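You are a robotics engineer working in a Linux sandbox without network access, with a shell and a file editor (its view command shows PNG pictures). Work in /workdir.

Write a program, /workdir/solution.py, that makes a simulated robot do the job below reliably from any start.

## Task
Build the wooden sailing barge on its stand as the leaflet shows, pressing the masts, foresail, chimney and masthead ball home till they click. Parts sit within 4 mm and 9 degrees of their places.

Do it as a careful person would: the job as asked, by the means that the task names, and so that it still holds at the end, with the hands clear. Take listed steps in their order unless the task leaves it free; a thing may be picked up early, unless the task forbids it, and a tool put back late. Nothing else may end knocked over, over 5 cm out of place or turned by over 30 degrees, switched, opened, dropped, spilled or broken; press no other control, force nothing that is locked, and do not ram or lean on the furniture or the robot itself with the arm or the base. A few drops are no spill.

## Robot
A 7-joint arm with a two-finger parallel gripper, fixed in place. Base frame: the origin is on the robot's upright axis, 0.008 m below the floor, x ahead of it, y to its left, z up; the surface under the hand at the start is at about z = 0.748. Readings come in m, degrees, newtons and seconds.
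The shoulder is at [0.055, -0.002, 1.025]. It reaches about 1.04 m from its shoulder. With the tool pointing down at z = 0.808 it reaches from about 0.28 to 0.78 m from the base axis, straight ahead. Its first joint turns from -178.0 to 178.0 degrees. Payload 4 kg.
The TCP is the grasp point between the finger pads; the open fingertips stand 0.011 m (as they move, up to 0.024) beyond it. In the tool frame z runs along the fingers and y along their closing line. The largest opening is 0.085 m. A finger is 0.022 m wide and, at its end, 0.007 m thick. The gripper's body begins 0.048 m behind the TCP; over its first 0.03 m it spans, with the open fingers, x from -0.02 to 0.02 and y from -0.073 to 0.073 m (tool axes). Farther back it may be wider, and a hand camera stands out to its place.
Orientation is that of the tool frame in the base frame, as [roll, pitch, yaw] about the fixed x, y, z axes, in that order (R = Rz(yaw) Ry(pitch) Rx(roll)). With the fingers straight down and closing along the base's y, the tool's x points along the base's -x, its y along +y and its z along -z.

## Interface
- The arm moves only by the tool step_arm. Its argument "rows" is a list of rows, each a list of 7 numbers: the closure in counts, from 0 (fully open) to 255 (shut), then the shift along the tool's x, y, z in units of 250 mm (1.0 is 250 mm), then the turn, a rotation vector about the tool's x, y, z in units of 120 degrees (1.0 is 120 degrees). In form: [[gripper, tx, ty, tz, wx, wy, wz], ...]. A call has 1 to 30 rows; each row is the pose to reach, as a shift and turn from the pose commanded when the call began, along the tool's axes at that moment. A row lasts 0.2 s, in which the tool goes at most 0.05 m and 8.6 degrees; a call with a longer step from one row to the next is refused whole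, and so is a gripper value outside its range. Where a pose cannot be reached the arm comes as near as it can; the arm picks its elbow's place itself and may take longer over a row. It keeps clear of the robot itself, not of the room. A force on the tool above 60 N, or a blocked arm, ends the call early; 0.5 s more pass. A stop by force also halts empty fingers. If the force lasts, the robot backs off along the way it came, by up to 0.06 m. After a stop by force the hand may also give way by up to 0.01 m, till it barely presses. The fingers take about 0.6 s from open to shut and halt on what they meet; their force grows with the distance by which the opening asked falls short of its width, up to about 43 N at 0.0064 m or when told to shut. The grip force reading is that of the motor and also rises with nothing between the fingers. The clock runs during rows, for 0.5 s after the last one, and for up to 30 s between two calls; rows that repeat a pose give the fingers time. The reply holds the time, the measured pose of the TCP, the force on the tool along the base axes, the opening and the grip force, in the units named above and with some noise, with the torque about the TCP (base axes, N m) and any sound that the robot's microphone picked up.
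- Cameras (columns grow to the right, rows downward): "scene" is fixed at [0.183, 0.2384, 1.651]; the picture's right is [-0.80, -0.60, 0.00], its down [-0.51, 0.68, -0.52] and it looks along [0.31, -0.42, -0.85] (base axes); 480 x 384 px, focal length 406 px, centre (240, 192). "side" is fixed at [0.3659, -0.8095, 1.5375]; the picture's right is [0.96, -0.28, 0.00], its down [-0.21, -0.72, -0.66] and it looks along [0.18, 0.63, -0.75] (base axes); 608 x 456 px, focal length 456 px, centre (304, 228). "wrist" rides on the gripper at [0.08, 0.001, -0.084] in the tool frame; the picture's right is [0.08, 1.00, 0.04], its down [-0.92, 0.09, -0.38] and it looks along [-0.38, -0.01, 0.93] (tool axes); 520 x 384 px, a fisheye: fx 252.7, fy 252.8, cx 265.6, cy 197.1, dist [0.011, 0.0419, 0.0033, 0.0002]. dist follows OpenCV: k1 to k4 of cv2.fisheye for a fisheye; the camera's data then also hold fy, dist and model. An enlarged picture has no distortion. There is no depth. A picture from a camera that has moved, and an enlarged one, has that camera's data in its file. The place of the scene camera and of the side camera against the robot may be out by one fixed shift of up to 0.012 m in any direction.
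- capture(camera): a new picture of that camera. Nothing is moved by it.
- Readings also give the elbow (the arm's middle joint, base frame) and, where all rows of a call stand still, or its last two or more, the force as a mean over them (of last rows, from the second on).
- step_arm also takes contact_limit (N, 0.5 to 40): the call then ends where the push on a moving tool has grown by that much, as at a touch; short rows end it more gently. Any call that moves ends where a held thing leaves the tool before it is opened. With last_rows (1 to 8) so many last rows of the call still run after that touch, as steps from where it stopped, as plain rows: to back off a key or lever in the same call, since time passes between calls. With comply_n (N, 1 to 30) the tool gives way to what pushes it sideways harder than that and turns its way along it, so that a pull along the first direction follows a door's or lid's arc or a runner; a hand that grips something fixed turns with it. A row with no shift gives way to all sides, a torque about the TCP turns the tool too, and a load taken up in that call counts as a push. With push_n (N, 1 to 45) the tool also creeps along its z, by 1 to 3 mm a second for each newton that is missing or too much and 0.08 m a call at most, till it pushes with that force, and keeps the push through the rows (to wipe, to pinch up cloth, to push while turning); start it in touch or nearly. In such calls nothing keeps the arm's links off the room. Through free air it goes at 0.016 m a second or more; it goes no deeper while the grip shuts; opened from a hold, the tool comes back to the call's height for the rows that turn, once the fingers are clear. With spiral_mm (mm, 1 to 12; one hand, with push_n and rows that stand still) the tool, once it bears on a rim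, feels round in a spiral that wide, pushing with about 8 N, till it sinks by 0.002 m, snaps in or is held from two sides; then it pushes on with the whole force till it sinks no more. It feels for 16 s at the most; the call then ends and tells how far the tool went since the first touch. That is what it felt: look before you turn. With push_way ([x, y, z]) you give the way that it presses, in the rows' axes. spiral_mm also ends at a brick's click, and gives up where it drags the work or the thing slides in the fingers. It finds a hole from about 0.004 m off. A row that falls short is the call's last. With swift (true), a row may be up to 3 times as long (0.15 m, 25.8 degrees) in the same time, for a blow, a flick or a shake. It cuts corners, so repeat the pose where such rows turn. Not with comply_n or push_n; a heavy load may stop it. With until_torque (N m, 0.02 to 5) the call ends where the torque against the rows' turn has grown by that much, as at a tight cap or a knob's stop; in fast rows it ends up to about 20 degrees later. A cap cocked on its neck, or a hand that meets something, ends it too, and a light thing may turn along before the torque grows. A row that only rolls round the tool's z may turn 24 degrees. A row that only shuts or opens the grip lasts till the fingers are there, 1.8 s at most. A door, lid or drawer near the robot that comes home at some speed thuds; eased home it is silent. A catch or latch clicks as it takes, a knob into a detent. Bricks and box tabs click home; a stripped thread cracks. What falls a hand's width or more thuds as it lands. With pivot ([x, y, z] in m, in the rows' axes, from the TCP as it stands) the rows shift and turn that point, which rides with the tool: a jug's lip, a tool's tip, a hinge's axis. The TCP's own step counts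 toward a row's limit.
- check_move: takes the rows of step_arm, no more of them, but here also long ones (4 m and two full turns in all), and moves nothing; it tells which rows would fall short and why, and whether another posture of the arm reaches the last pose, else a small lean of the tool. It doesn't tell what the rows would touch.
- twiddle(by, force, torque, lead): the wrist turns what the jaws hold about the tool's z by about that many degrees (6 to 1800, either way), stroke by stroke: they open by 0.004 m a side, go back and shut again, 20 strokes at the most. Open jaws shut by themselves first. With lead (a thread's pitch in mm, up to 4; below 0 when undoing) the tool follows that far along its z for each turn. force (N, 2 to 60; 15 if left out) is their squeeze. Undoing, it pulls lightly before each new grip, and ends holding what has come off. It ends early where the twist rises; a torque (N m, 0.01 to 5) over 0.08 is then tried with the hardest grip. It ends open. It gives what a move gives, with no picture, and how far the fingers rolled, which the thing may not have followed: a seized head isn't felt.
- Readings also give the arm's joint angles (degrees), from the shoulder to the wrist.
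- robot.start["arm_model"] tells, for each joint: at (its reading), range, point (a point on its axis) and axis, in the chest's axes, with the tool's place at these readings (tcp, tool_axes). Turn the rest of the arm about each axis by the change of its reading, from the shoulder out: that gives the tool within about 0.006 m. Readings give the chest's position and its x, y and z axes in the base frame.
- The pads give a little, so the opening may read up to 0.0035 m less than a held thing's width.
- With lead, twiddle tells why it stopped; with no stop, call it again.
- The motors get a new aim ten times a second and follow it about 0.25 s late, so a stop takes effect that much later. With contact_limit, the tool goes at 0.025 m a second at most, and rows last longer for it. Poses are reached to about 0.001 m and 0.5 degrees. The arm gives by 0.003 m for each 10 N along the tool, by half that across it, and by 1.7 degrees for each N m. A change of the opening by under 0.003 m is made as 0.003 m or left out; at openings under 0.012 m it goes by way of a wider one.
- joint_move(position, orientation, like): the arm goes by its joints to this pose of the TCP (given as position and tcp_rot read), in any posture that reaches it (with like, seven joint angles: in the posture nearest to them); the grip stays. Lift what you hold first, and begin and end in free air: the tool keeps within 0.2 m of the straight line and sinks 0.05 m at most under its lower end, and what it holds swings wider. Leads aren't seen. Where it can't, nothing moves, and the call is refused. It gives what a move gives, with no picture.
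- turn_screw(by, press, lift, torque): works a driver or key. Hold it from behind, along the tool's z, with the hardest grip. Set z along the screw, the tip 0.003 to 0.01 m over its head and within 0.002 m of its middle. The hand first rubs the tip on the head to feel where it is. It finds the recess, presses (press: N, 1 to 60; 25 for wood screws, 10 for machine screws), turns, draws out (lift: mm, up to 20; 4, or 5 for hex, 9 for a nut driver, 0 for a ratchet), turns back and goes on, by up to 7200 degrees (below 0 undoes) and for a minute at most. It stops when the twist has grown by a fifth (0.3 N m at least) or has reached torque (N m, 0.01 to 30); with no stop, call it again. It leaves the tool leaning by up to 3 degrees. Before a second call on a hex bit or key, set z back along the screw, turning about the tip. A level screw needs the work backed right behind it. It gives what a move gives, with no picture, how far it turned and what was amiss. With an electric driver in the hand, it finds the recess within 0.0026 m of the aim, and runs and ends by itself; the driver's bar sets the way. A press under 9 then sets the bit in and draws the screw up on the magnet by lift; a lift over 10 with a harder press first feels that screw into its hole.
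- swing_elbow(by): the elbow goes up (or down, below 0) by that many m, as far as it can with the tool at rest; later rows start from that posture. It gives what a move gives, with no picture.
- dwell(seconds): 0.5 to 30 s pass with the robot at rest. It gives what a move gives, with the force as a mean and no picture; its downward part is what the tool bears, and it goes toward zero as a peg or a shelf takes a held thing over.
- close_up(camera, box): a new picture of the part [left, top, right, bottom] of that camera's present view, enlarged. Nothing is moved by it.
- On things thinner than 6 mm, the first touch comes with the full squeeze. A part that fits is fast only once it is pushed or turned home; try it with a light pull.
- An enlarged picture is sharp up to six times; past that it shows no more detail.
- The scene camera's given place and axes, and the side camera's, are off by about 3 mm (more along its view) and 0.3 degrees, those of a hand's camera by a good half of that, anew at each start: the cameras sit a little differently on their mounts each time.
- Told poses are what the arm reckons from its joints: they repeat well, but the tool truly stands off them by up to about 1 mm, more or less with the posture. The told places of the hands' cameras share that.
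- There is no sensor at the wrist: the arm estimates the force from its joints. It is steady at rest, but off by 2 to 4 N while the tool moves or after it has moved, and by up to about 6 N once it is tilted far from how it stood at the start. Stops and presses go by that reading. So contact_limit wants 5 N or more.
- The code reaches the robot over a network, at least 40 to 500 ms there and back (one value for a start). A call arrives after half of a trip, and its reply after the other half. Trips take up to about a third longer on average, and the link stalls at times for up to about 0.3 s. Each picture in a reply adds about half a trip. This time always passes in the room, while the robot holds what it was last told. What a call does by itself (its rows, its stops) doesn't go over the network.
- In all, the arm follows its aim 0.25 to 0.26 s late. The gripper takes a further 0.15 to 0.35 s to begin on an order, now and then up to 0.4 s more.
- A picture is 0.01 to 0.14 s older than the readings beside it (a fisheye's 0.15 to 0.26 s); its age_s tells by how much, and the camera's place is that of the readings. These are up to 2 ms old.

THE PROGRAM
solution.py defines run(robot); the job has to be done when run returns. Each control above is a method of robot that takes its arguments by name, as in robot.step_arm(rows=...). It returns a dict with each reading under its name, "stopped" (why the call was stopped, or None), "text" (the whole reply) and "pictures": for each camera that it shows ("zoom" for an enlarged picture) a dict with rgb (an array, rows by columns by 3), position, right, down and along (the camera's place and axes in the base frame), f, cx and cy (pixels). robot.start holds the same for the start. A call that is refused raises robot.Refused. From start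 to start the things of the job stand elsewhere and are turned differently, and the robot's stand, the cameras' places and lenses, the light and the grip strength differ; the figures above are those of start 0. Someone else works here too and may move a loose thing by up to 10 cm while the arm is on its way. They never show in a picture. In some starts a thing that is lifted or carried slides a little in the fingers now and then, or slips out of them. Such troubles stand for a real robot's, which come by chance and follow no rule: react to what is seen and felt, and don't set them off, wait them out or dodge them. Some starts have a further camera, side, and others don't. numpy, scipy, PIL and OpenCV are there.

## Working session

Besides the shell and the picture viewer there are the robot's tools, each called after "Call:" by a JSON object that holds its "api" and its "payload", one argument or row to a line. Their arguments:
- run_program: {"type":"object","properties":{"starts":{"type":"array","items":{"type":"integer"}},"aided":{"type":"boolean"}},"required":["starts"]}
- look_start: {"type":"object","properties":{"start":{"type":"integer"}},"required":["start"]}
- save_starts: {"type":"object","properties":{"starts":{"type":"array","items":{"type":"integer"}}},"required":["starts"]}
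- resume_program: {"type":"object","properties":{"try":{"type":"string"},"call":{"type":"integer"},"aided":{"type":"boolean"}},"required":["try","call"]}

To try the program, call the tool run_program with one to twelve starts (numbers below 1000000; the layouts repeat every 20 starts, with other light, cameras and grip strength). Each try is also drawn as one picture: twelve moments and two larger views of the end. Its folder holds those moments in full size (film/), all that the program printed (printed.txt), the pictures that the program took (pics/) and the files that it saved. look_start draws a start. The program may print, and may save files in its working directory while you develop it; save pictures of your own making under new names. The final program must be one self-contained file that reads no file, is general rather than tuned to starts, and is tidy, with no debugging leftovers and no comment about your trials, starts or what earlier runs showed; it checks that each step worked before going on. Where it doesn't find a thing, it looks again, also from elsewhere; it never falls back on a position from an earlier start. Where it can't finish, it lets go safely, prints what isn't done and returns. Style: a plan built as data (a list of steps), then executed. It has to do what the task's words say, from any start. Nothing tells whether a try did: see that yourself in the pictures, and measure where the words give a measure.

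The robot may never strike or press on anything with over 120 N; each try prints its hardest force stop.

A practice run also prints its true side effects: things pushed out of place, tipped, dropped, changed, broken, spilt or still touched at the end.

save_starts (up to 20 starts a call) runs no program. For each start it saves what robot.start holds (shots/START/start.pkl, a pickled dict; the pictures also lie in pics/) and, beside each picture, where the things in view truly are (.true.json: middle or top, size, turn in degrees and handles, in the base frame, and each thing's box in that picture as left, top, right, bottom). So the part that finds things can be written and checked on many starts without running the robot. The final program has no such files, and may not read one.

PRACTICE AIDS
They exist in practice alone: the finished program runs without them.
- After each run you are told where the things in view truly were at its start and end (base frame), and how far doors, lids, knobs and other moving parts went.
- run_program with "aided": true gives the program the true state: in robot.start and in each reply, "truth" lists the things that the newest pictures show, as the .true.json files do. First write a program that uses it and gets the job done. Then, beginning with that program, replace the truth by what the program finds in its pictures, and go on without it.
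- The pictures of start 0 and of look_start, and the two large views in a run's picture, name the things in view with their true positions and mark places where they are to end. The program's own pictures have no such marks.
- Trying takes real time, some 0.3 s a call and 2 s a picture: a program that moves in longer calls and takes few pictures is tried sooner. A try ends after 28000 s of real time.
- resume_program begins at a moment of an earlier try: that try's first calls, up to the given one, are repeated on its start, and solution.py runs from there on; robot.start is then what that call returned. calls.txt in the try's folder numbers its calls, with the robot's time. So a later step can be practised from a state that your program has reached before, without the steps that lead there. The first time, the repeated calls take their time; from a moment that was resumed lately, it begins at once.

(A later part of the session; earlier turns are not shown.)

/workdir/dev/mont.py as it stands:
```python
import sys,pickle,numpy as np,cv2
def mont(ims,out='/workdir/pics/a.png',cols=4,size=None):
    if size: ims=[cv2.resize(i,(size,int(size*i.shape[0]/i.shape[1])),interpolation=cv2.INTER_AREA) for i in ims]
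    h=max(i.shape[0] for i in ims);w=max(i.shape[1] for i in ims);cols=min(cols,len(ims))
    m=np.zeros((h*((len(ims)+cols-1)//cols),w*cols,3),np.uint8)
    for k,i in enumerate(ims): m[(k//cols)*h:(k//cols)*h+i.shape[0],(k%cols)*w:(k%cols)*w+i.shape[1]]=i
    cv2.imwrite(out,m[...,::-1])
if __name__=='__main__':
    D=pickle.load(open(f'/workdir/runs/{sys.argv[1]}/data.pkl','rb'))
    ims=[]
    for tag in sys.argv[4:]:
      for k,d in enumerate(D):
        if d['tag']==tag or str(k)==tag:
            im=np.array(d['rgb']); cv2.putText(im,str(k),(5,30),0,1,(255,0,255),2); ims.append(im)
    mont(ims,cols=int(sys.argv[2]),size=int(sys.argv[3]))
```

```bash
cd /workdir && grep -n "TROUBLE\|STEP" runs/027_start102/log.txt | cut -c1-150 | head -30; cat dev/lg.sh; cat dev/rec.py | head -70
```

```text
87:STEP port leeboard
146:STEP starboard leeboard
160:TROUBLE starboard leeboard there is no room to grasp it
230:STEP rudder
322:STEP windlass
363:STEP short hatch cover
404:STEP long hatch cover
447:STEP deck cabin
487:STEP barrel
501:TROUBLE barrel the fingers did not close on it squarely
507:TROUBLE barrel it is no longer where it was
548:STEP barrel
589:STEP barrel
620:TROUBLE barrel it slipped out of the fingers
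686:TROUBLE barrel there is no clear way for the arm
698:TROUBLE barrel there is no clear way for the arm
710:TROUBLE barrel the hull is not where it was
714:TROUBLE barrel it is no longer where it was
719:TROUBLE barrel there is no clear way for the arm
732:TROUBLE barrel the hull is not where it was
737:TROUBLE barrel it is no longer where it was
764:TROUBLE barrel it is no longer where it was
777:TROUBLE barrel the hull is not where it was
781:TROUBLE barrel it is no longer where it was
817:TROUBLE barrel it is no longer where it was
#!/bin/bash
# lg.sh run 'from-regex' nlines [nth]
awk -v p="$2" -v n="${4:-1}" '$0~p{c++} c>=n' /workdir/runs/$1/log.txt | head -${3:-40} | sed -e 's/np.float64(\([0-9.]*\))/\1/g' -e 's/; the commanded pose.*//' -e 's/the force on the tool changed by as much as was asked/touch/' -e "s/{'contact_limit': \([0-9]*\)}/cl\1/" -e 's/mean force: /mF/' -e 's/step_arm/sa/' -e 's/hardest press of base.*//' -e 's/stops so far: [0-9]*//' -e 's/, the hardest at [0-9]* N//' -e 's/ mF\[[^]]*\]//' -e 's/  */ /g' -e 's/\[ /[/g' -e 's/, /,/g'| cut -c1-260


# ---------------------------------------------------------------- DEV: recorder
import pickle as _pk, time as _time, traceback as _tb
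_LOG = []
def LOG(*a):
    if not _LOG: _LOG.append(open('log.txt', 'w'))
    with np.printoptions(precision=2, suppress=True, linewidth=200):
        print(*[('%.2f' % x if isinstance(x, (float, np.floating)) else x) for x in a], file=_LOG[0], flush=True)
_TN = {'port leeboard': 'leeboard', 'starboard leeboard': 'leeboard', 'barrel': 'toy barrel', 'chimney': 'stove chimney'}
_DEV = {}
def TRUTH(p):
    t = _DEV.get('truth') or []
    t = t['things'] if isinstance(t, dict) else t
    c = [np.array(x['centre']) * 1000 for x in t if x['name'] == _TN.get(p.name, p.name)]
    return min((p.middle() - x for x in c), key=np.linalg.norm).round(1) if c else ''
def SHOW(tag, views, p):
    b = _DEV['b'].bench
    _pk.dump((tag, _DEV['rec'].n, [v.n for v in views], p.name, p.pose, p.score, [(q.name, q.pose, q.seated) for q in b.parts]), _DEV['show']); _DEV['show'].flush()
def DEVINIT(b):
    _DEV.update(b=b, show=open('show.pkl', 'wb'))
    _pk.dump((b.bench.hull.pose, b.bench.scale, b.mount), open('cal.pkl', 'wb'))
    LOG('hull', b.bench.hull.pose[:3, 3], 'scale %.4f' % b.bench.scale, 'mount', b.mount[:3, 3])
_zoom = Hand.zoom
def _z(self, *a):
    v = _zoom(self, *a); v.n = _DEV['rec'].n; return v
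Hand.zoom = _z
_watch = Hand.watch
def _w(self, *a):
    v = _watch(self, *a); v.n = _DEV['rec'].n
    with open('watch.pkl', 'ab') as f: _pk.dump((v.n, v.camera, cv2.imencode('.png', v.covered)[1], self.tool @ self.taken if self.held else None), f)
    return v
Hand.watch = _w
class Rec:
    def __init__(s, robot):
        s._r = robot; s.start = robot.start; s.Refused = robot.Refused; s.n = 0; _DEV['rec'] = s
        s.f = open('rec.pkl', 'wb'); s.dump('start', {}, robot.start)
    def dump(s, name, kw, r):
        r = dict(r)
        if 'pictures' in r:
            r['pictures'] = {k: dict(v, rgb=cv2.imencode('.png', np.asarray(v['rgb']), [cv2.IMWRITE_PNG_COMPRESSION, 1])[1]) for k, v in r['pictures'].items()}
        _pk.dump((name, kw, r), s.f); s.f.flush()
    def __getattr__(s, name):
        def call(**kw):
            try: r = getattr(s._r, name)(**kw)
            except s.Refused as e:
                LOG('REFUSED', name, e); raise
            s.n += 1; s.dump(name, kw, r)
            if r.get('truth'): _DEV['truth'] = r['truth']
            extra = [l for l in r['text'].split('\n') if l.split(':')[0] not in ('t', 'position', 'tcp_rot', 'force', 'torque', 'opening', 'gripper_force', 'joint angles', 'elbow', 'chest position', 'chest axes', "joints allow a turn about the tool's z of")]
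            if 'position' in r: LOG('  #%d' % s.n, name, len(kw.get('rows', ())), {k: v for k, v in kw.items() if k not in ('rows', 'like', 'position', 'orientation', 'push_way')} or '', 't', r['t'], np.array(r['position']) * 1000, 'F', r['force'], 'op %.1f' % (r['opening'] * 1000), 'j', [round(j) for j in r['joint angles']], *extra)
            else: LOG('  #%d' % s.n, name, kw.get('camera'))
            return r
        return call
_run = run
def run(robot):
    t = _time.time(); c = _time.process_time(); rec = Rec(robot)
    try: _run(rec)
    except Exception: print(_tb.format_exc()[-900:]); LOG(_tb.format_exc())
    print('calls', rec.n, 'real %.0f cpu %.0f' % (_time.time() - t, _time.process_time() - c))
```

View /workdir/runs/027_start102/film.png

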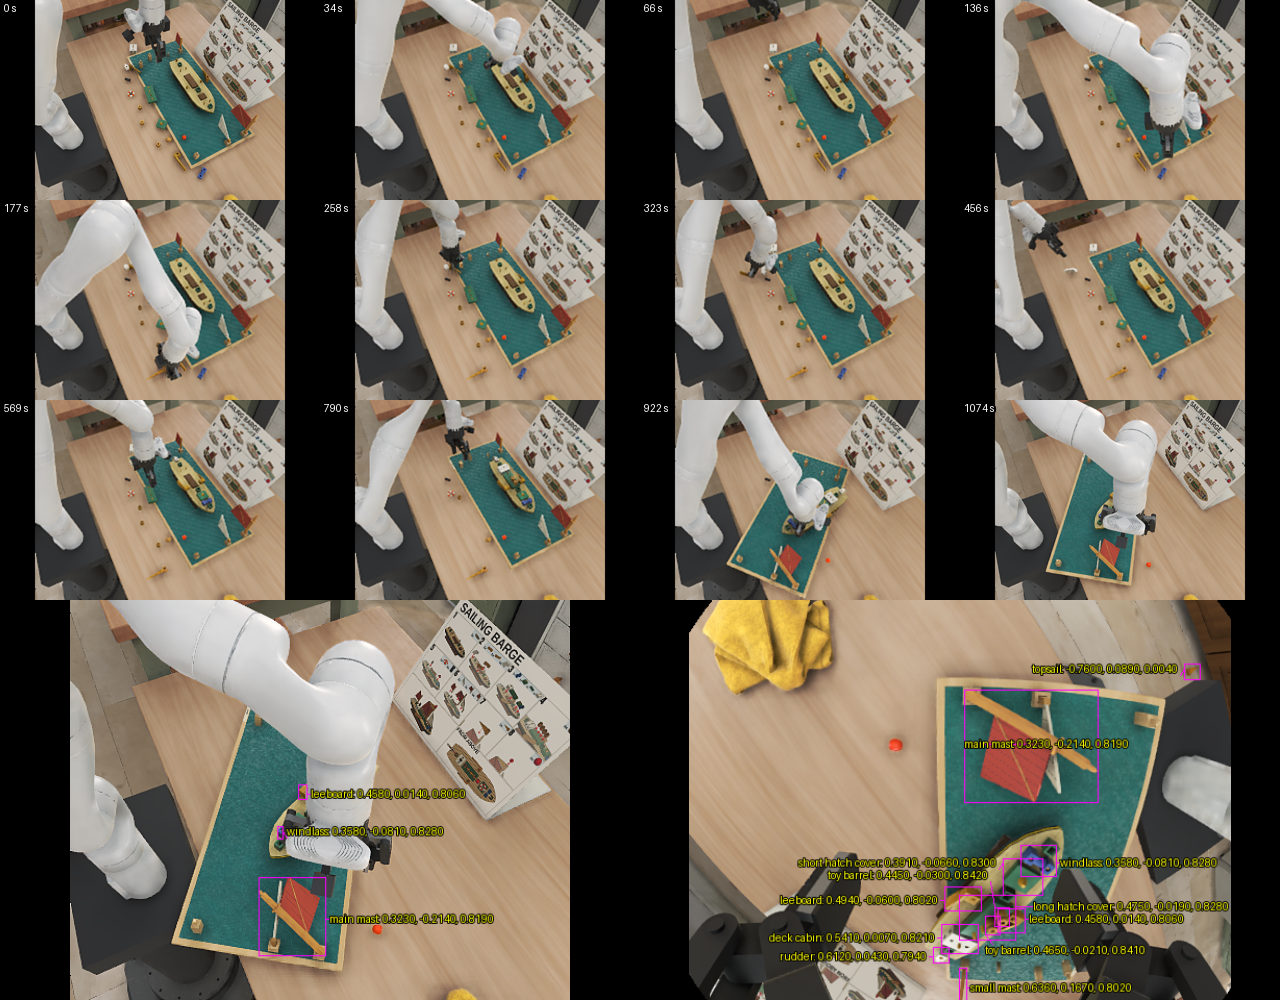

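```bash
cd /workdir && dev/lg.sh 027_start102 'STEP barrel' 112 3 | grep -v close_up | tail -62
```

```text
STEP barrel
 #396 sa 10 t 731.60 [481.4 189. 854.4] F [0.2,0.4,0.0] op 85.2 j [13,30,-15,110,13,32,83]
recognise barrel 1 score 0.55 moved [-0.23 2.87 0.01] axis 0.2 up [-0. 0. -1.] other 0.00 vs truth 
 #398 sa 9 t 747.90 [478.7 202.9 816.7] F [0.2,0.4,0.5] op 85.2 j [-7,42,-27,104,-8,36,94]
recognise barrel 2 score 0.50 moved [0.54 0. 0. ] axis 0.1 up [-0. 0. -1.] other 0.00 vs truth 
 #400 sa 8 t 754.40 [482.2 185.3 806.4] F [1.0,-0.9,-0.5] op 85.2 j [-30,58,-42,103,-15,39,114]
recognise barrel 2 score 0.42 moved [0.37 -0.16 -0.01] axis 0.2 up [-0. 0. -1.] other 0.00 vs truth 
 #403 swing_elbow 0 {'by': 0.3} t 760.90 [482.3 185.5 806.6] F [-0.2,-0.3,-0.1] op 85.2 j [-12,49,-12,103,-47,51,141] out of reach,approached as far as the arm can: row 1
 #404 sa 18 t 765.20 [478.5 239.5 806.8] F [0.1,-0.8,0.0] op 85.2 j [55,51,41,87,-30,64,-6]
 #405 sa 18 t 769.40 [470.1 288.4 799.7] F [0.7,-0.5,3.7] op 85.2 j [75,85,72,53,-27,100,-112]
recognise barrel 2 score 0.56 moved [-0.59 0.07 0.02] axis 0.2 up [0. -0. -1.] other 0.00 vs truth 
 #407 swing_elbow 0 {'by': 0.3} t 786.00 [470.2 288.7 800.1] F [0.1,0.2,0.9] op 85.2 j [57,71,9,51,24,98,-142] out of reach,approached as far as the arm can: row 1
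 #408 sa 17 t 790.00 [475.6 246.9 821. ] F [0.4,-0.6,2.4] op 85.2 j [23,49,-26,83,32,69,-45]
 #409 sa 17 t 794.00 [477.7 210.6 820.5] F [1.3,-0.5,0.9] op 85.2 j [-19,55,-63,102,45,50,44]
take barrel cost 12.78 width 18.80 opening 30.80 polar [28. 471. 777. 14. -4. 75.] put [21. 482. 781. 29. -25. -151.] axis [0. 1. 0.] tip [-6. 0. 15.]
 #410 sa 3 t 796.20 [477.7 210.6 820.6] F [1.3,-0.4,0.8] op 30.8 j [-19,55,-63,102,45,50,44]
 #411 sa 3 t 797.50 [477.2 214.5 806.3] F [0.9,-0.1,-0.9] op 30.8 j [-18,57,-61,102,46,48,44]
 #412 sa 13 cl6 t 800.60 [475.2 221.2 777. ] F [0.7,0.3,-0.3] op 30.8 j [-16,59,-58,102,49,45,42]
 #413 sa 3 t 802.50 [475.2 220.9 777.2] F [2.4,-0.7,-0.2] op 16.8 j [-16,59,-58,103,49,44,41]
 #414 sa 5 t 804.20 [474. 221.6 808.6] F [0.6,0.9,-15.5] op 16.8 j [-17,57,-61,101,44,49,43]
watch [0. 0. 0.]
hold barrel [0.31,0.0] [140,0] 0.36 slid [4.76 0.36 -1.39] turned [0.08 -4.86 0.13] vs truth 
 #417 swing_elbow 0 {'by': 0.3} t 816.20 [473.9 221.6 808.1] F [0.6,0.3,-13.3] op 16.8 j [3,42,-23,102,0,38,82] out of reach,approached as far as the arm can: row 1
 #418 sa 28 t 819.90 [498.7 196. 849.6] F [0.7,-0.1,-0.1] op 0.0 j [10,38,4,97,-34,54,14] stopped in row 16: the held thing left the tool
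TROUBLE barrel it slipped out of the fingers
 #419 sa 12 t 823.00 [455. 179.7 1022.9] F [0.8,-0.7,2.1] op 0.0 j [31,12,8,99,-2,60,-21] heard: thud
 #426 sa 7 t 827.90 [448.4 95.2 1023.1] F [0.8,0.3,-0.7] op 0.0 j [23,7,11,104,-2,59,-10]
 #434 sa 10 t 835.90 [453. 300.5 1023.1] F [0.6,0.0,-0.6] op 0.0 j [38,20,1,88,-1,63,-5]
 #438 sa 11 t 842.20 [624.3 103. 1023.5] F [0.8,0.3,-0.7] op 0.0 j [17,30,11,71,-6,69,-4]
 #446 sa 13 t 853.70 [272.8 84.4 1023.4] F [0.6,0.2,-0.1] op 0.0 j [28,-17,4,126,2,62,-23]
 #451 sa 15 t 858.60 [623.4 315. 1023.1] F [1.1,0.0,-0.2] op 0.0 j [31,41,4,51,-3,78,-26]
 #456 sa 14 t 864.10 [281.6 289.8 1023. ] F [0.2,2.1,1.0] op 0.0 j [50,3,-3,109,0,58,-51]
 #459 sa 22 t 869.50 [454.7 -107. 1023.4] F [0.8,0.9,0.5] op 0.0 j [9,9,29,103,-6,60,23]
search barrel 0.96 [72. -207. -41.] 21 ; barrel 0.69 [117. -184. -36.] 162 ; missing []
 #470 sa 3 t 879.00 [454.7 -106.9 1023.5] F [0.7,0.9,0.5] op 85.2 j [9,9,29,103,-6,60,23]
 #471 sa 16 t 882.90 [384.3 -139.7 830.3] F [7.2,-2.5,16.3] op 86.0 j [-28,31,25,125,-55,49,132]
 #472 sa 6 t 884.60 [382.7 -137.1 903.1] F [-0.8,0.0,1.2] op 85.2 j [-24,22,29,119,-43,59,116]
 #473 sa 8 t 886.80 [426.7 -158.7 1037.8] F [1.4,0.9,-1.4] op 85.2 j [-19,16,32,98,-34,80,96]
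 #474 joint_move 0 t 889.50 [427.4 -158.1 1038.3] F [1.4,-0.1,0.1] op 85.2 j [-23,13,0,93,0,74,60]
 #475 sa 13 t 892.70 [384.7 -140. 830.1] F [6.3,-2.4,19.5] op 85.6 j [-47,30,-1,124,-43,39,119]
 #476 sa 6 t 894.50 [382.1 -138.2 902.1] F [1.7,0.6,0.1] op 85.2 j [-44,21,2,119,-34,53,106]
 #477 sa 8 t 896.70 [426.6 -158.4 1037.6] F [0.1,-0.9,0.3] op 85.2 j [-41,15,3,97,-28,76,89]
 #478 joint_move 0 t 899.00 [427.4 -158.4 1038.2] F [0.8,0.2,0.0] op 85.2 j [-22,14,2,92,-1,74,60]
 #479 sa 13 t 902.20 [385.5 -140. 829.8] F [5.9,-2.2,18.8] op 85.6 j [-47,30,-2,124,-44,38,120]
 #480 sa 6 t 904.00 [382.9 -138. 901.9] F [0.3,-1.0,-0.4] op 85.2 j [-45,21,2,119,-35,52,107]
 #481 sa 8 t 906.20 [428.3 -158.4 1037.8] F [1.4,-0.7,-1.0] op 85.2 j [-41,15,3,97,-28,75,89]
 #482 joint_move 0 t 908.50 [427.9 -158.3 1038. ] F [-0.2,0.1,-0.8] op 85.2 j [-22,14,2,92,0,74,60]
TROUBLE barrel there is no clear way for the arm
 #483 sa 13 t 911.70 [408.4 -118. 828.9] F [2.2,-0.4,2.1] op 85.2 j [-44,31,-4,122,-43,38,126]
recognise barrel 1 score 0.49 moved [-0.17 -27.05 -1.05] axis 86.0 up [1. -0. -0.03] other 0.46 vs truth 
 #485 sa 18 t 922.10 [427.6 -121.9 827.5] F [-1.5,-3.4,27.3] op 84.8 j [-12,32,26,117,-42,44,24]
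 #486 sa 6 t 923.90 [426.8 -119.1 894.9] F [0.7,-0.9,-1.4] op 85.2 j [-9,24,29,113,-34,55,14]
 #487 sa 8 t 926.30 [440. -126. 1037.4] F [1.3,-0.8,-0.5] op 85.2 j [-6,15,32,95,-24,77,-1]
 #488 joint_move 0 t 928.50 [439.6 -126.3 1037.9] F [0.9,1.1,0.7] op 85.2 j [-18,13,1,93,0,74,-26]
 #489 sa 12 t 931.40 [425.5 -120.6 831.1] F [1.9,0.3,2.5] op 85.6 j [-30,30,0,116,-24,39,6] stopped in row 12: the force on the tool passed its limit at 66 N (the readings are from after the stop)
 #490 sa 6 t 933.20 [424.7 -121.2 910.9] F [0.3,-1.1,-1.8] op 85.2 j [-29,21,2,110,-20,53,0] 
 #491 sa 8 t 935.40 [439.5 -125.4 1037.8] F [0.9,-0.7,-0.4] op 85.2 j [-27,14,4,94,-17,75,-9] 
 #492 joint_move 0 t 937.00 [439.8 -125.1 1037.5] F [0.0,0.1,-0.1] op 85.2 j [-16,13,3,93,-1,74,-26] 
TROUBLE barrel there is no clear way for the arm
 #493 sa 12 t 940.10 [578.4 -2.6 1081.9] F [0.4,0.3,0.2] op 85.2 j [-7,22,-10,74,4,75,-2] 
```

```bash
cd /workdir && grep -a "^search\|^hull\|TROUBLE" runs/027_start102/log.txt | head -8 | cut -c1-900; dev/lg.sh 027_start102 'STEP barrel' 40 1 | grep -v close_up | cut -c1-170; cat dev/show.py; cat dev/lib.py
```

```text
hull [635.34   2.67 794.95] scale 0.9845 mount [-4.23 -0.84  6.26]
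search masthead  1.00 [ 200. -159.  -40.] 0 ; deck cabi 0.95 [-378. -143.  -43.] 0 ; topsail 0.95 [-45. 105. -36.] 5 ; barrel 0.92 [ -20. -265.  -47.] 0 ; barrel 0.85 [ 178. -270.  -46.] 0 ; long hatc 0.85 [ -61. -192.  -35.] 0 ; barrel 0.84 [  56. -288.  -47.] 0 ; lifebuoy 0.80 [-113. -271.  -53.] 0 ; short hat 0.76 [ 102. -215.  -39.] 11 ; chimney 0.76 [-199. -252.  -51.] 86 ; rudder 0.75 [-264. -233.  -37.] 0 ; starboard 0.74 [-231. -201.  -45.] 30 ; barrel 0.73 [-237. -159.  -38.] 179 ; windlass 0.68 [ 358. -169.  -49.] 0 ; port leeb 0.66 [ 283. -217.  -49.] 21 ; missing []
TROUBLE starboard leeboard there is no room to grasp it
TROUBLE barrel the fingers did not close on it squarely
TROUBLE barrel it is no longer where it was
TROUBLE barrel it slipped out of the fingers
search barrel 0.96 [  72. -207.  -41.] 21 ; barrel 0.69 [ 117. -184.  -36.] 162 ; missing []
TROUBLE barrel there is no clear way for the arm
STEP barrel
 #334 sa 11 t 631.20 [373.2 55.7 846.8] F [0.4,1.3,-0.6] op 85.2 j [32,22,28,127,-17,35,-86]
recognise barrel 1 score 0.95 moved [-0.17 -0.16 -0.01] axis 0.1 up [-0. 0. 1.] other 0.88 vs truth 
 #336 sa 20 t 636.70 [382.6 14.7 811.9] F [0.4,0.3,-1.0] op 85.2 j [4,29,1,121,0,37,2]
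recognise barrel 2 score 0.91 moved [-0.28 0.06 0.29] axis 0.1 up [-0. 0. 1.] other 0.82 vs truth 
take barrel cost 0.41 width 18.80 opening 30.80 polar [3. 316. 767. 0. 8. -0.] put [-1. 577. 839. -7. 3. 63.] axis [0. 1. 0.] tip [1. 0. 5.]
 #338 sa 3 t 639.90 [382.6 14.7 811.9] F [0.4,0.2,-0.9] op 30.8 j [4,29,1,121,0,37,2]
 #339 sa 3 t 641.10 [379.8 14.1 796.8] F [0.5,0.5,2.0] op 30.8 j [4,31,2,122,-1,34,1]
 #340 sa 12 cl6 t 644.10 [376.4 15. 767.7] F [0.5,0.7,-0.5] op 30.8 j [4,35,1,123,-1,29,1]
 #341 sa 3 t 645.70 [376.4 15. 767.8] F [0.5,0.5,-0.5] op 0.0 j [4,35,1,123,-1,29,1]
 #342 sa 3 t 647.40 [376.4 14.9 767.8] F [0.4,0.6,-0.5] op 30.8 j [4,35,1,123,-1,29,1]
 #343 sa 6 t 649.20 [382.2 15.3 812.2] F [0.4,0.2,-0.1] op 30.8 j [4,29,2,121,-1,38,1]
TROUBLE barrel the fingers did not close on it squarely
 #344 sa 3 t 651.00 [382.2 15.3 812.1] F [0.3,0.1,0.0] op 85.2 j [4,29,2,121,-1,38,1]
 #345 sa 22 t 656.10 [400.3 -19.1 846.1] F [0.5,0.4,0.6] op 85.2 j [-27,26,-31,122,22,37,103]
recognise barrel 1 score 0.17 moved [0.38 0.12 -0.27] axis 0.1 up [0. 0. 1.] other 0.00 vs truth 
TROUBLE barrel it is no longer where it was
 #348 swing_elbow 0 {'by': 0.3} t 657.90 [400.3 -19. 846.1] F [1.1,0.0,0.8] op 85.2 j [-18,24,-19,122,13,36,112] out of reach,approached as far as the arm can: row 1
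 #349 sa 9 t 660.40 [379.9 -190.6 837.5] F [1.6,-0.3,0.4] op 85.2 j [-38,27,-10,117,8,37,119]
recognise barrel 1 score 0.96 moved [-0.01 -0.28 -0.01] axis 0.2 up [0. -0. 1.] other 0.89 vs truth 
 #351 sa 27 t 667.20 [377.9 -187.3 812.1] F [1.0,1.5,0.0] op 85.2 j [-12,35,31,115,-30,46,-9]
recognise barrel 2 score 0.94 moved [-0.09 0.08 0.16] axis 0.1 up [0. -0. 1.] other 0.86 vs truth 
take barrel cost 0.24 width 18.80 opening 30.80 polar [-30. 365. 767. 5. 5. -42.] put [-1. 577. 839. -7. 3. 63.] axis [0. 1. 0.] tip [1. 0. 5.]
 #353 sa 3 t 669.80 [377.9 -187.4 812.2] F [1.1,1.3,0.1] op 30.4 j [-12,35,31,115,-30,46,-9]
 #354 sa 3 t 671.00 [376.6 -186.6 796.9] F [0.8,-0.3,-0.5] op 30.4 j [-14,36,30,116,-32,43,-7]
 #355 sa 12 cl6 t 674.00 [375.9 -182.4 767.1] F [2.1,0.7,-0.1] op 30.4 j [-16,40,27,117,-35,38,-4]
 #356 sa 3 t 675.60 [375.9 -182.4 767.3] F [2.2,0.6,0.1] op 18.8 j [-16,40,27,117,-35,38,-4]
 #357 sa 5 t 677.20 [375.8 -182.8 799.5] F [2.1,1.4,-0.3] op 18.8 j [-13,36,30,116,-32,43,-7]
watch [0. 0. 0.]
hold barrel [0.95,0.0] [156,0] 0.95 slid [-0.63 0.35 -0.42] turned [-0.25 -0.31 0. ] vs truth 
 #360 sa 21 t 682.50 [638.2 -13. 870. ] F [0.1,0.4,0.8] op 18.8 j [4,49,6,64,0,72,46]
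# show.py run from to [cols] [size]  : overlays of SHOW records with call numbers in range
exec(open('/workdir/dev/lib.py').read())
d='/workdir/runs/'+sys.argv[1]; T,k,m=pickle.load(open(d+'/cal.pkl','rb')); b=Bench(T,k); rec=loadrec(d)
S=[]; f=open(d+'/show.pkl','rb')
while True:
    try: S.append(pickle.load(f))
    except Exception: break
a,e=int(sys.argv[2]),int(sys.argv[3]); V=recviews(rec,m,range(a,e+1)); ims=[]
for n,v in V.items():
    im=v.rgb.copy(); t=str(n)
    for tag,no,vs,name,P,score,parts in S:
        if vs[0]==n or (tag=='hold' and n in vs): draw(b.shapes[name],P,v,im,most=300,r=14); t+=' %s %.2f'%(tag[:5],score)
    cv2.putText(im,t,(4,26),0,.9,(0,0,0),5); cv2.putText(im,t,(4,26),0,.9,(255,255,255),2); ims.append(im)
mont(ims,cols=int(sys.argv[4]) if len(sys.argv)>4 else 4,size=int(sys.argv[5]) if len(sys.argv)>5 else 330)
import glob,pickle,json,sys,os,time
os.environ['OPENBLAS_NUM_THREADS']='1'
for _f in sorted(glob.glob('/workdir/src/*.py')): exec(compile(open(_f).read(),_f,'exec'))
sys.path.insert(0,'/workdir/dev')
from mont import mont
np.set_printoptions(precision=2,suppress=True,linewidth=200)
def draw(shape,T,v,im=None,col=(255,0,255),most=900,r=10):
    im=v.rgb.copy() if im is None else im
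    i=shape.visible_dots(apply(inverse(T),v.eye),most)
    for u in v.project(apply(T,shape.dots[i])): cv2.circle(im,tuple(int(x) for x in np.rint(np.clip(u,-1e4,1e4)*16)),r,col,-1,cv2.LINE_AA,4)
    return im
def loadall(name):
    out=[]
    try:
        f=open(name,'rb')
        while True: out.append(pickle.load(f))
    except Exception: return out
WATCH={}
def loadrec(folder):
    WATCH.clear(); WATCH.update({w[0]:w[1:] for w in loadall(folder+'/watch.pkl')}); return loadall(folder+'/rec.pkl')
def pic(p): return dict(p,rgb=cv2.imdecode(p['rgb'],1)) if p['rgb'].ndim<3 else p
def toolof(r): return pose(np.array(r['position'])*1000,Rotation.from_euler('xyz',r['tcp_rot'],degrees=True).as_matrix())
def recviews(rec,mount=np.eye(4),which=None):
    V={}; c0=inverse(toolof(rec[0][2]))@camera_pose(rec[0][2]['pictures']['wrist'])
    for n,(name,kw,r) in enumerate(rec):
        if 'position' in r: tool=toolof(r); op=r['opening']*1000
        if name=='close_up' and (which is None or n in which):
            if kw['camera']!='wrist':
                v=V[n]=View(pic(r['pictures']['zoom']),np.eye(4)); v.n=n; v.truth=r.get('truth')
                if n in WATCH: v.remount(WATCH[n][0]@inverse(v.told)); v.covered=cv2.imdecode(WATCH[n][1],0)
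                continue
            tool=camera_pose(r['pictures']['zoom'])@inverse(c0); v=V[n]=View(pic(r['pictures']['zoom']),tool,mount); v.truth=r.get('truth'); v.n=n
            v.paint(v.covered,apply(tool,box_corners(finger_boxes(op))),1+v.f/200)
    return V
TN={'port leeboard':'leeboard','starboard leeboard':'leeboard','barrel':'toy barrel','chimney':'stove chimney'}
def things(t): return t['things'] if isinstance(t,dict) else (t or [])
def versus(p,truth):
    c=[np.array(t['centre'])*1000 for t in truth if t['name']==TN.get(p.name,p.name)]
    return min((p.middle()-x for x in c),key=np.linalg.norm) if c else None
def crop(v,shape,T,size=240,half=None,text=''):
    c=apply(T,shape.middle); half=(half or shape.radius*1.3+5)*v.zoom_at(c); u=v.project(c); k=size/2/half
    M=np.array([[k,0,size/2-k*u[0]],[0,k,size/2-k*u[1]]]); im=cv2.warpAffine(v.rgb,M,(size,size),flags=cv2.INTER_CUBIC)
    i=shape.visible_dots(apply(inverse(T),v.eye),250)
    for q in v.project(apply(T,shape.dots[i])): cv2.circle(im,tuple(int(x) for x in np.rint((M[:,:2]@q+M[:,2])*16)),10,(255,0,255),-1,cv2.LINE_AA,4)
    cv2.putText(im,text,(2,14),0,.45,(0,0,0),3); cv2.putText(im,text,(2,14),0,.45,(255,255,255),1)
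    return im
def LOG(*a): print(*[('%.2f'%x if isinstance(x,(float,np.floating)) else x) for x in a])
def SHOW(*a): pass
def TRUTH(p): return None
def fakehand(rec,b,m):
    st=dict(rec[0][2]); st['pictures']={k:pic(v) for k,v in st['pictures'].items()}
    h=Hand(type('R',(),dict(start=st))); h.bench=b; h.mount=m; return h
def state(run,call,tag=None):
    """hand, bench, part, record of the last SHOW at or before a call"""
    d='/workdir/runs/'+run; T,k,m=pickle.load(open(d+'/cal.pkl','rb')); b=Bench(T,k); rec=loadrec(d)
    S=[s for s in loadall(d+'/show.pkl') if s[1]<=call and tag in(None,s[0])][-1]
    for n,P,seated in S[6]:
        t=Thing(n,b.shapes[n],P,1.); t.seated=seated; b.parts.append(t)
    for t in b.parts:
        if t.seated and t.name=='rudder': b.hull.pose=t.pose@pose(-np.multiply(PLAN[2].place,k))
    p=min((t for t in b.parts if t.name==S[3]),key=lambda t:apart(t.pose,S[4])[0]); p.before=p.pose; p.pose=S[4]
    h=fakehand(rec,b,m); r=[x[2] for x in rec[:S[1]+1] if 'position' in x[2]][-1]; h.note(r); h.aim=h.tool
    return h,b,p,S,rec
```

```bash
cd /workdir && dev/lg.sh 027_start105 'STEP foresail' 150 1 | grep -v "close_up\|^watch" | sed -e "s/{'push_n': \([0-9]*\)}/P\1/" | cut -c1-190 | tail -n +12 | head -95
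```

```text
 #416 sa 3 t 783.00 [734.1 -310. 844.5] F [0.0,0.5,2.8] op 3.6 j [-21,66,-26,45,58,71,88]
 #417 sa 5 t 784.70 [733.9 -309.6 876.5] F [0.8,0.2,0.2] op 3.6 j [-21,64,-27,43,57,74,91]
hold foresail [0.8,0.77] [116,202] 0.83 slid [-0.33 0.2 1.69] turned [-0.13 0.57 -0. ] vs truth 
 #420 sa 9 t 788.20 [726.4 -156. 930.4] F [0.2,0.6,0.6] op 3.6 j [-10,57,-28,48,55,83,80]
host hull [0.96 0.89 0.89] [-0.8 2.4 -0. ] boat [-0.33 -0.79 0. ]
hold foresail [0.89,0.75] [117,204] 0.80 slid [0.06 0.07 0.02] turned [0.18 -0.08 -0.04] vs truth 
line_up [0.54 -3.13 12.87] 0.34
 #424 sa 3 cl8 t 790.80 [725.9 -153.9 919.2] F [0.4,0.4,1.2] op 3.6 j [-10,58,-28,49,54,82,79]
host hull [0.9 0.83 0.83] [0.15 0.12 -0. ] boat [-0.44 -0.62 0. ]
hold foresail [0.93,0.73] [117,204] 0.80 slid [0.07 0.12 0.01] turned [0.2 -0.11 -0.04] vs truth 
line_up [-0.16 -0.18 0.18] 0.13
 #427 sa 11 cl6 t 794.40 [726.1 -153.4 895.1] F [1.2,0.9,1.6] op 3.6 j [-10,59,-29,51,56,80,76]
insert foresail off [0.39 0.2 -0.66]
 #428 sa 5 P11 t 796.10 [726.4 -152.3 893.9] F [-1.3,3.4,9.3] op 3.6 j [-10,59,-28,51,57,80,76]
 #429 sa 8 P4 t 798.40 [725.8 -153.1 894.5] F [-0.7,1.3,3.8] op 3.6 j [-10,59,-28,51,56,80,76]
 #430 sa 3 t 800.50 [725.7 -152.8 894.4] F [-0.2,0.8,-0.4] op 16.0 j [-10,59,-28,52,56,80,76]
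 #431 sa 6 t 802.40 [723.2 -130.9 930. ] F [-0.5,0.6,-0.1] op 16.0 j [-8,57,-29,49,55,84,77]
 #432 sa 3 t 804.50 [723.2 -130.9 929.9] F [-0.5,0.6,-0.2] op 85.2 j [-8,57,-29,49,55,84,77]
host hull [0.83 0.75 0.75] [-0.14 -0.26 -0. ] boat [-0.19 -0.79 0. ]
inspect foresail 1 0.76 [-0.02 0.24 0.27] [0.25 -1.79 -0.19]
point 1.49 [-19. 712. 869. -8. -7. -50.] [8. 0. 48.] shift [0. 0. 0.]
 #434 sa 5 t 807.00 [722.5 -123.2 942.6] F [0.8,-0.3,0.6] op 85.2 j [-7,56,-29,48,54,85,78]
 #435 sa 3 t 809.20 [722.5 -123.3 942.7] F [0.8,-0.2,0.6] op 0.0 j [-7,56,-29,48,54,85,78]
 #436 sa 28 t 815.60 [731.9 -228.5 893.1] F [-0.4,1.4,-0.6] op 0.0 j [-20,61,-18,37,24,79,-60]
 #437 sa 11 cl6 t 818.50 [733.1 -232.4 867.4] F [0.5,-0.7,0.2] op 0.0 j [-21,62,-18,38,24,76,-61]
 #438 sa 4 cl6 t 820.00 [733.5 -232.4 866.3] F [0.7,0.0,3.3] op 0.0 j [-21,62,-18,39,24,75,-61]
 #439 sa 5 P11 t 821.70 [734.8 -232.9 866.1] F [0.2,-0.1,10.3] op 0.0 j [-21,62,-18,39,24,75,-61]
 #440 sa 15 P15 t 825.40 [734.8 -233.1 866. ] F [-0.3,0.9,14.2] op 0.0 j [-21,62,-17,39,24,74,-61]
 #441 sa 15 P20 t 829.10 [735.3 -237.7 862.7] F [-3.0,-1.5,19.8] op 0.0 j [-21,62,-17,40,24,73,-61]
 #442 sa 15 P25 t 832.80 [735.3 -237.8 862.4] F [-1.1,-5.4,25.7] op 0.0 j [-21,62,-17,41,25,72,-62]
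 #443 sa 15 P31 t 836.50 [735.7 -241.9 859.5] F [-1.5,-10.4,30.9] op 0.0 j [-21,62,-16,42,25,71,-62]
 #444 sa 8 P4 t 838.70 [734.1 -231.5 866.3] F [0.6,-1.2,4.3] op 0.0 j [-20,62,-16,39,24,74,-61]
 #445 sa 6 t 840.60 [732.7 -230. 885.4] F [-0.1,0.6,-1.0] op 0.0 j [-20,61,-16,37,23,78,-60]
 #446 sa 3 t 842.70 [732.6 -230. 885.2] F [-0.2,0.6,-1.1] op 85.2 j [-20,61,-16,37,23,78,-60]
host hull [0.77 0.69 0.66] [0.49 1.28 0. ] boat [-1.43 -0.15 -0. ]
inspect foresail 1 0.89 [-0.03 0.09 0.77] [-0.02 -2.04 0.06]
regrip foresail 1.98 [-16. 698. 863. -7. -3. 112.] tip [-31. 0. 42.]
 #448 sa 29 t 849.80 [730.4 -186.6 907.8] F [0.5,0.2,-0.8] op 85.2 j [-19,64,-31,30,35,88,100]
 #449 sa 3 t 851.70 [730.5 -186.9 907.8] F [0.2,0.4,0.0] op 15.2 j [-19,64,-31,30,35,88,100]
 #450 sa 3 t 853.00 [730.9 -189.3 893. ] F [-1.1,-0.4,0.2] op 15.2 j [-20,64,-31,32,35,86,100]
 #451 sa 13 cl6 t 856.30 [731.5 -193.5 863.3] F [-0.3,-0.6,0.2] op 15.2 j [-20,66,-31,35,35,83,99]
 #452 sa 3 t 858.00 [731.5 -193.5 863.4] F [0.4,-0.3,-0.2] op 3.6 j [-21,66,-31,35,35,83,99]
 #453 sa 5 P11 t 859.70 [731.6 -193.4 863.2] F [-3.3,0.5,11.0] op 3.6 j [-21,66,-31,35,35,82,99]
 #454 sa 25 P15 t 865.40 [732.8 -193.4 863.3] F [-2.0,2.0,15.0] op 3.6 j [-20,65,-30,36,35,81,98]
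 #455 sa 25 P20 t 871.10 [731.4 -192.9 862.2] F [-3.1,2.4,20.3] op 3.6 j [-20,65,-29,37,34,81,98]
 #456 sa 25 P25 t 876.80 [731.7 -192.1 861.8] F [-4.4,3.6,24.8] op 3.6 j [-20,65,-28,36,34,81,98]
 #457 sa 25 P31 t 882.50 [731.7 -197.7 857.6] F [-4.6,1.5,30.3] op 4.0 j [-20,65,-28,36,33,80,98]
 #458 sa 25 P38 t 888.10 [733.5 -199.1 853.7] F [-7.4,-4.4,37.2] op 4.0 j [-20,65,-27,38,33,79,98]
 #459 sa 8 P4 t 890.40 [732.6 -191.3 859.9] F [0.1,1.5,4.9] op 3.6 j [-20,64,-27,37,33,80,99]
 #460 sa 3 t 893.50 [732.1 -188.1 860.2] F [-0.1,-0.7,-0.1] op 16.0 j [-19,64,-26,38,33,79,98]
 #461 sa 5 t 895.20 [730.3 -187.2 899. ] F [-0.1,0.3,-1.3] op 16.0 j [-19,63,-27,32,31,86,100]
 #462 sa 3 t 897.30 [730.2 -187.2 898.7] F [-0.1,0.3,-1.3] op 84.8 j [-19,63,-27,33,31,86,100]
host hull [0.21 0.12 0.15] [0.73 -0.49 0. ] boat [-0.85 0.53 -0. ]
 #464 sa 26 t 903.70 [657.1 -82.7 1081.8] F [-0.3,0.3,0.1] op 84.8 j [-14,35,-14,53,8,83,-4]
refind board 0.72 [-0.44 -0.72 -0. ] 0.07
 #468 sa 10 t 907.60 [617.1 23.6 947.9] F [0.4,0.4,1.6] op 84.8 j [-9,27,-17,95,13,39,-11]
 #470 sa 17 t 912.10 [647.9 -224.4 928.9] F [0.6,0.7,0.6] op 84.8 j [-65,49,-52,88,9,33,71]
refind hull 0.75 [-9.29 1.52 -0.01] 0.63
inspect foresail 1 0.62 [0.02 -0.41 -3.15] [-0.63 1.39 3.16]
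point 1.47 [-18. 711. 869. -8. -6. -50.] [8. 0. 48.] shift [0. 0. 0.]
 #472 swing_elbow 0 {'by': 0.3} t 915.90 [648.3 -224.3 929.1] F [0.6,-0.6,0.2] op 84.8 j [-42,38,-9,89,-44,41,112] out of reach,approached as far as the arm can: row 1
 #473 sa 5 t 917.60 [648.3 -224.3 928.9] F [0.6,-0.6,0.2] op 84.8 j [-42,38,-10,89,-44,41,111]
 #474 sa 3 t 919.90 [647.7 -224.7 928.3] F [1.3,-0.2,0.5] op 0.0 j [-43,39,-10,88,-44,41,112]
 #475 sa 22 t 925.00 [734. -217.8 892.3] F [0.2,1.6,0.4] op 0.0 j [-3,62,41,39,-29,79,-41]
 #476 sa 11 cl6 t 927.90 [735.5 -221.4 867.1] F [1.2,-0.1,0.9] op 0.0 j [-3,64,40,41,-29,76,-41]
 #477 sa 4 cl6 t 929.40 [736.3 -221.6 866.6] F [1.1,0.3,4.1] op 0.0 j [-3,64,40,41,-29,76,-41]
 #478 sa 5 P11 t 931.10 [737.2 -222.3 866.6] F [-1.4,0.0,11.3] op 0.0 j [-3,64,40,41,-29,76,-41]
 #479 sa 25 P15 t 936.80 [737.7 -223.6 866.2] F [-0.5,-0.2,14.4] op 0.0 j [-4,64,39,40,-28,76,-41]
 #480 sa 25 P20 t 942.50 [738.7 -224.1 864.2] F [0.9,-3.0,21.8] op 0.0 j [-4,63,39,42,-28,74,-42]
 #481 sa 25 P25 t 948.10 [738.5 -226.7 861.5] F [2.4,-6.7,25.6] op 0.0 j [-3,63,38,43,-27,73,-42]
 #482 sa 25 P31 t 953.80 [738.3 -228.4 859.4] F [2.3,-10.4,30.1] op 0.0 j [-3,63,38,44,-26,71,-42]
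 #483 sa 8 P4 t 956.10 [735.9 -219.2 866.5] F [0.5,1.0,5.3] op 0.0 j [-4,63,37,41,-26,75,-42]
 #484 sa 6 t 958.00 [734.7 -219.3 886.3] F [0.6,1.0,-1.1] op 0.0 j [-4,62,37,39,-26,78,-43]
 #485 sa 3 t 960.10 [734.6 -219.3 886. ] F [0.5,1.0,-1.2] op 85.2 j [-4,62,37,39,-26,78,-43]
host hull [0.77 0.69 0.69] [-0.54 1.47 0. ] boat [-12.41 1.01 -0.01]
inspect foresail 1 0.79 [-0.07 0.28 0.8 ] [1.53 -2.09 0.1 ]
regrip foresail 1.93 [-15. 696. 863. -7. -3. 112.] tip [-31. 0. 42.]
 #487 swing_elbow 0 {'by': 0.3} t 962.70 [735.1 -219.2 886.1] F [-0.9,0.4,0.5] op 85.2 j [-12,60,8,38,1,76,-52] out of reach,approached as far as the arm can: row 1
 #488 sa 29 t 969.30 [730.6 -176.3 907.7] F [1.4,1.1,-1.2] op 85.2 j [-14,61,-9,32,15,85,105]
 #489 sa 3 t 971.40 [730.7 -176.2 907.9] F [1.2,1.0,-1.2] op 15.2 j [-14,61,-9,32,15,85,105]
 #490 sa 3 t 972.70 [731.5 -178.6 892.9] F [0.1,-0.9,0.0] op 15.2 j [-14,62,-9,34,15,83,105]
 #491 sa 12 cl6 t 975.80 [732. -182.3 862.9] F [0.3,0.1,1.4] op 15.2 j [-15,63,-9,37,16,79,105]
 #492 sa 3 t 977.50 [732.1 -182.3 863.1] F [0.6,0.2,1.4] op 3.6 j [-15,63,-9,37,16,79,105]
 #493 sa 5 P11 t 979.20 [732.1 -182.2 863. ] F [-2.9,1.0,11.1] op 3.6 j [-15,63,-9,37,16,79,105]
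 #494 sa 25 P15 t 984.90 [733.1 -182.2 863. ] F [-4.3,1.5,14.8] op 3.6 j [-14,62,-9,38,16,78,104]
 #495 sa 25 P20 t 990.60 [732.9 -181.8 862.1] F [-4.3,2.3,19.7] op 3.6 j [-14,62,-9,38,16,78,104]
 #496 sa 25 P25 t 996.30 [732.5 -181.7 861.4] F [-4.0,3.3,24.6] op 4.0 j [-15,62,-9,38,16,78,104]
 #497 sa 25 P31 t 1002.00 [732.5 -185.3 857.9] F [-4.4,-0.1,30.1] op 4.0 j [-15,63,-9,38,16,77,103]
 #498 sa 25 P38 t 1007.70 [734.1 -187.6 853.5] F [-4.5,-4.4,37.7] op 3.6 j [-14,63,-8,39,17,76,104]
 #499 sa 8 P4 t 1010.00 [733.1 -179.9 859.8] F [-0.2,1.7,5.1] op 3.6 j [-14,62,-9,39,16,77,104]
 #500 sa 3 t 1012.70 [732.8 -177.7 860.1] F [0.4,0.6,-1.9] op 16.0 j [-14,62,-8,40,17,76,103]
 #501 sa 5 t 1014.40 [730.7 -175.4 898.5] F [0.0,-0.4,-0.3] op 16.0 j [-14,61,-9,35,16,83,105]
 #502 sa 3 t 1016.60 [730.7 -175.5 898.5] F [0.0,-0.5,-0.3] op 84.8 j [-14,61,-9,35,16,83,105]
host hull [0.18 0.11 0.11] [0.57 -0.65 0. ] boat [-11.69 1.52 -0.01]
 #504 sa 26 t 1023.00 [657.2 -72.3 1081.5] F [0.9,-0.3,-1.3] op 84.8 j [-5,34,6,54,-4,82,2]
```

```bash
cd /workdir && cat dev/clicks.py; python3 dev/clicks.py 027 | cut -c1-250; grep -ac "hull is not where" runs/02[0-7]_*/log.txt | grep -v ":0"
```

```text
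import re,glob,sys
for d in sorted(sum((glob.glob('/workdir/runs/%s_start*'%a) for a in sys.argv[1:]),[])):
    out=[];cur=None
    for l in open(d+'/log.txt'):
        if l.startswith('STEP'):
            cur=l[5:].strip()
            if cur in('chimney','foresail','main mast','small mast','masthead ball'): out.append('| '+cur[:5])
            else: cur=None
        if not cur: continue
        if l.startswith('push'): out.append('P')
        m=re.search(r"push_n': (\d+)",l); f=re.search(r' F \[(.*?)\]',l)
        if m and int(m.group(1))>9: out.append('%.0f'%float(f.group(1).split(',')[2]))
        if 'snap' in l or 'click' in l and 'heard' in l: out.append('*'+('' if m and int(m.group(1))>9 else 'late' if m else 'free'))
        if 'pop' in l and 'heard' in l: out.append('POP')
    print(d.split('/')[-1][:3],d.split('start')[-1],*out)
027 100 | chimn 10 15 20 * | fores 11 * | main  11 14 * | small 12 15 20 * | masth 11 15 20 25 31 39 *
027 101 | chimn 11 * | fores 10 10 14 20 25 * | main  *free | small 11 * | masth 10 15 20 25 31 *
027 102
027 103 | chimn 11 15 21 25 30 * | fores 11 11 16 20 25 11 15 20 25 31 37 * | main  11 14 19 24 30 * | small 11 16 20 25 * | masth 10 15 19 25 31 *
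027 104 | chimn 11 15 20 25 31 38 * | fores 12 11 16 20 * | main  10 14 * | small 11 14 * | masth 10 *
027 105 | chimn 11 15 20 25 * | fores 9 10 14 20 26 31 11 15 20 25 30 37 11 14 22 26 30 11 15 20 25 30 38 11 16 20 26 32 11 15 20 26 31 11 14 17 25 31 11 15 19 25 30 12 14 19 24 29 11 16 21 25 30 10 16 19 24 11 14 19 24 31 11 15 21 26 31 12 15 18 25 
027 106 | chimn 11 15 20 24 * | fores 9 * | main  12 16 18 25 30 * | small 12 14 20 25 30 * | masth 10 14 20 25 31 38 *
027 107 | chimn 11 15 20 * | fores 11 11 14 20 25 31 *late | main  10 * | small 10 * | masth 11 *
027 108 | chimn 10 * | fores 11 7 14 11 14 20 25 30 35 * | main  10 15 19 24 29 * | small 10 14 19 25 30 11 15 20 26 32 38 5 11 13 20 24 30 38 * | masth 10 15 20 *
027 109 | chimn 11 * | fores 12 * | main  10 * | small 10 14 20 * | masth 10 16 19 25 30 *
027 110 | chimn 11 15 20 * | fores 11 9 * | main  11 14 19 * | small 12 16 20 * | masth 10 15 20 24 31 *
027 111 | chimn 11 * | fores 9 11 15 20 * | main  11 15 19 25 30 38 * | small 11 14 20 25 30 * | masth 11 15 20 25 30 38 *
runs/027_start102/log.txt:3
```

```bash
cd /workdir; python3 dev/clicks.py 027 | grep " 105 " | cut -c250-1200; python3 dev/clicks.py 02[0-6] | grep -o "^[0-9]* [0-9]*\|fores[^|]*" | paste -sd' ' | sed 's/ 02/\n02/g' | grep fores | cut -c1-200
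```

```text
 32 10 15 20 25 31 11 15 20 24 31 11 15 19 25 31 10 14 20 25 30 12 15 20 24 31 11 15 19 25 30 11 16 20 25 11 15 20 24 30 10 17 20 24 31 11 16 19 25 30 4 * | main  11 15 20 * | small 11 16 20 25 30 * | masth 10 *Traceback (most recent call last):
  File "/workdir/dev/clicks.py", line 4, in <module>
    for l in open(d+'/log.txt'):
             ~~~~^^^^^^^^^^^^^^
FileNotFoundError: [Errno 2] No such file or directory: '/workdir/runs/020_start41/log.txt'
```

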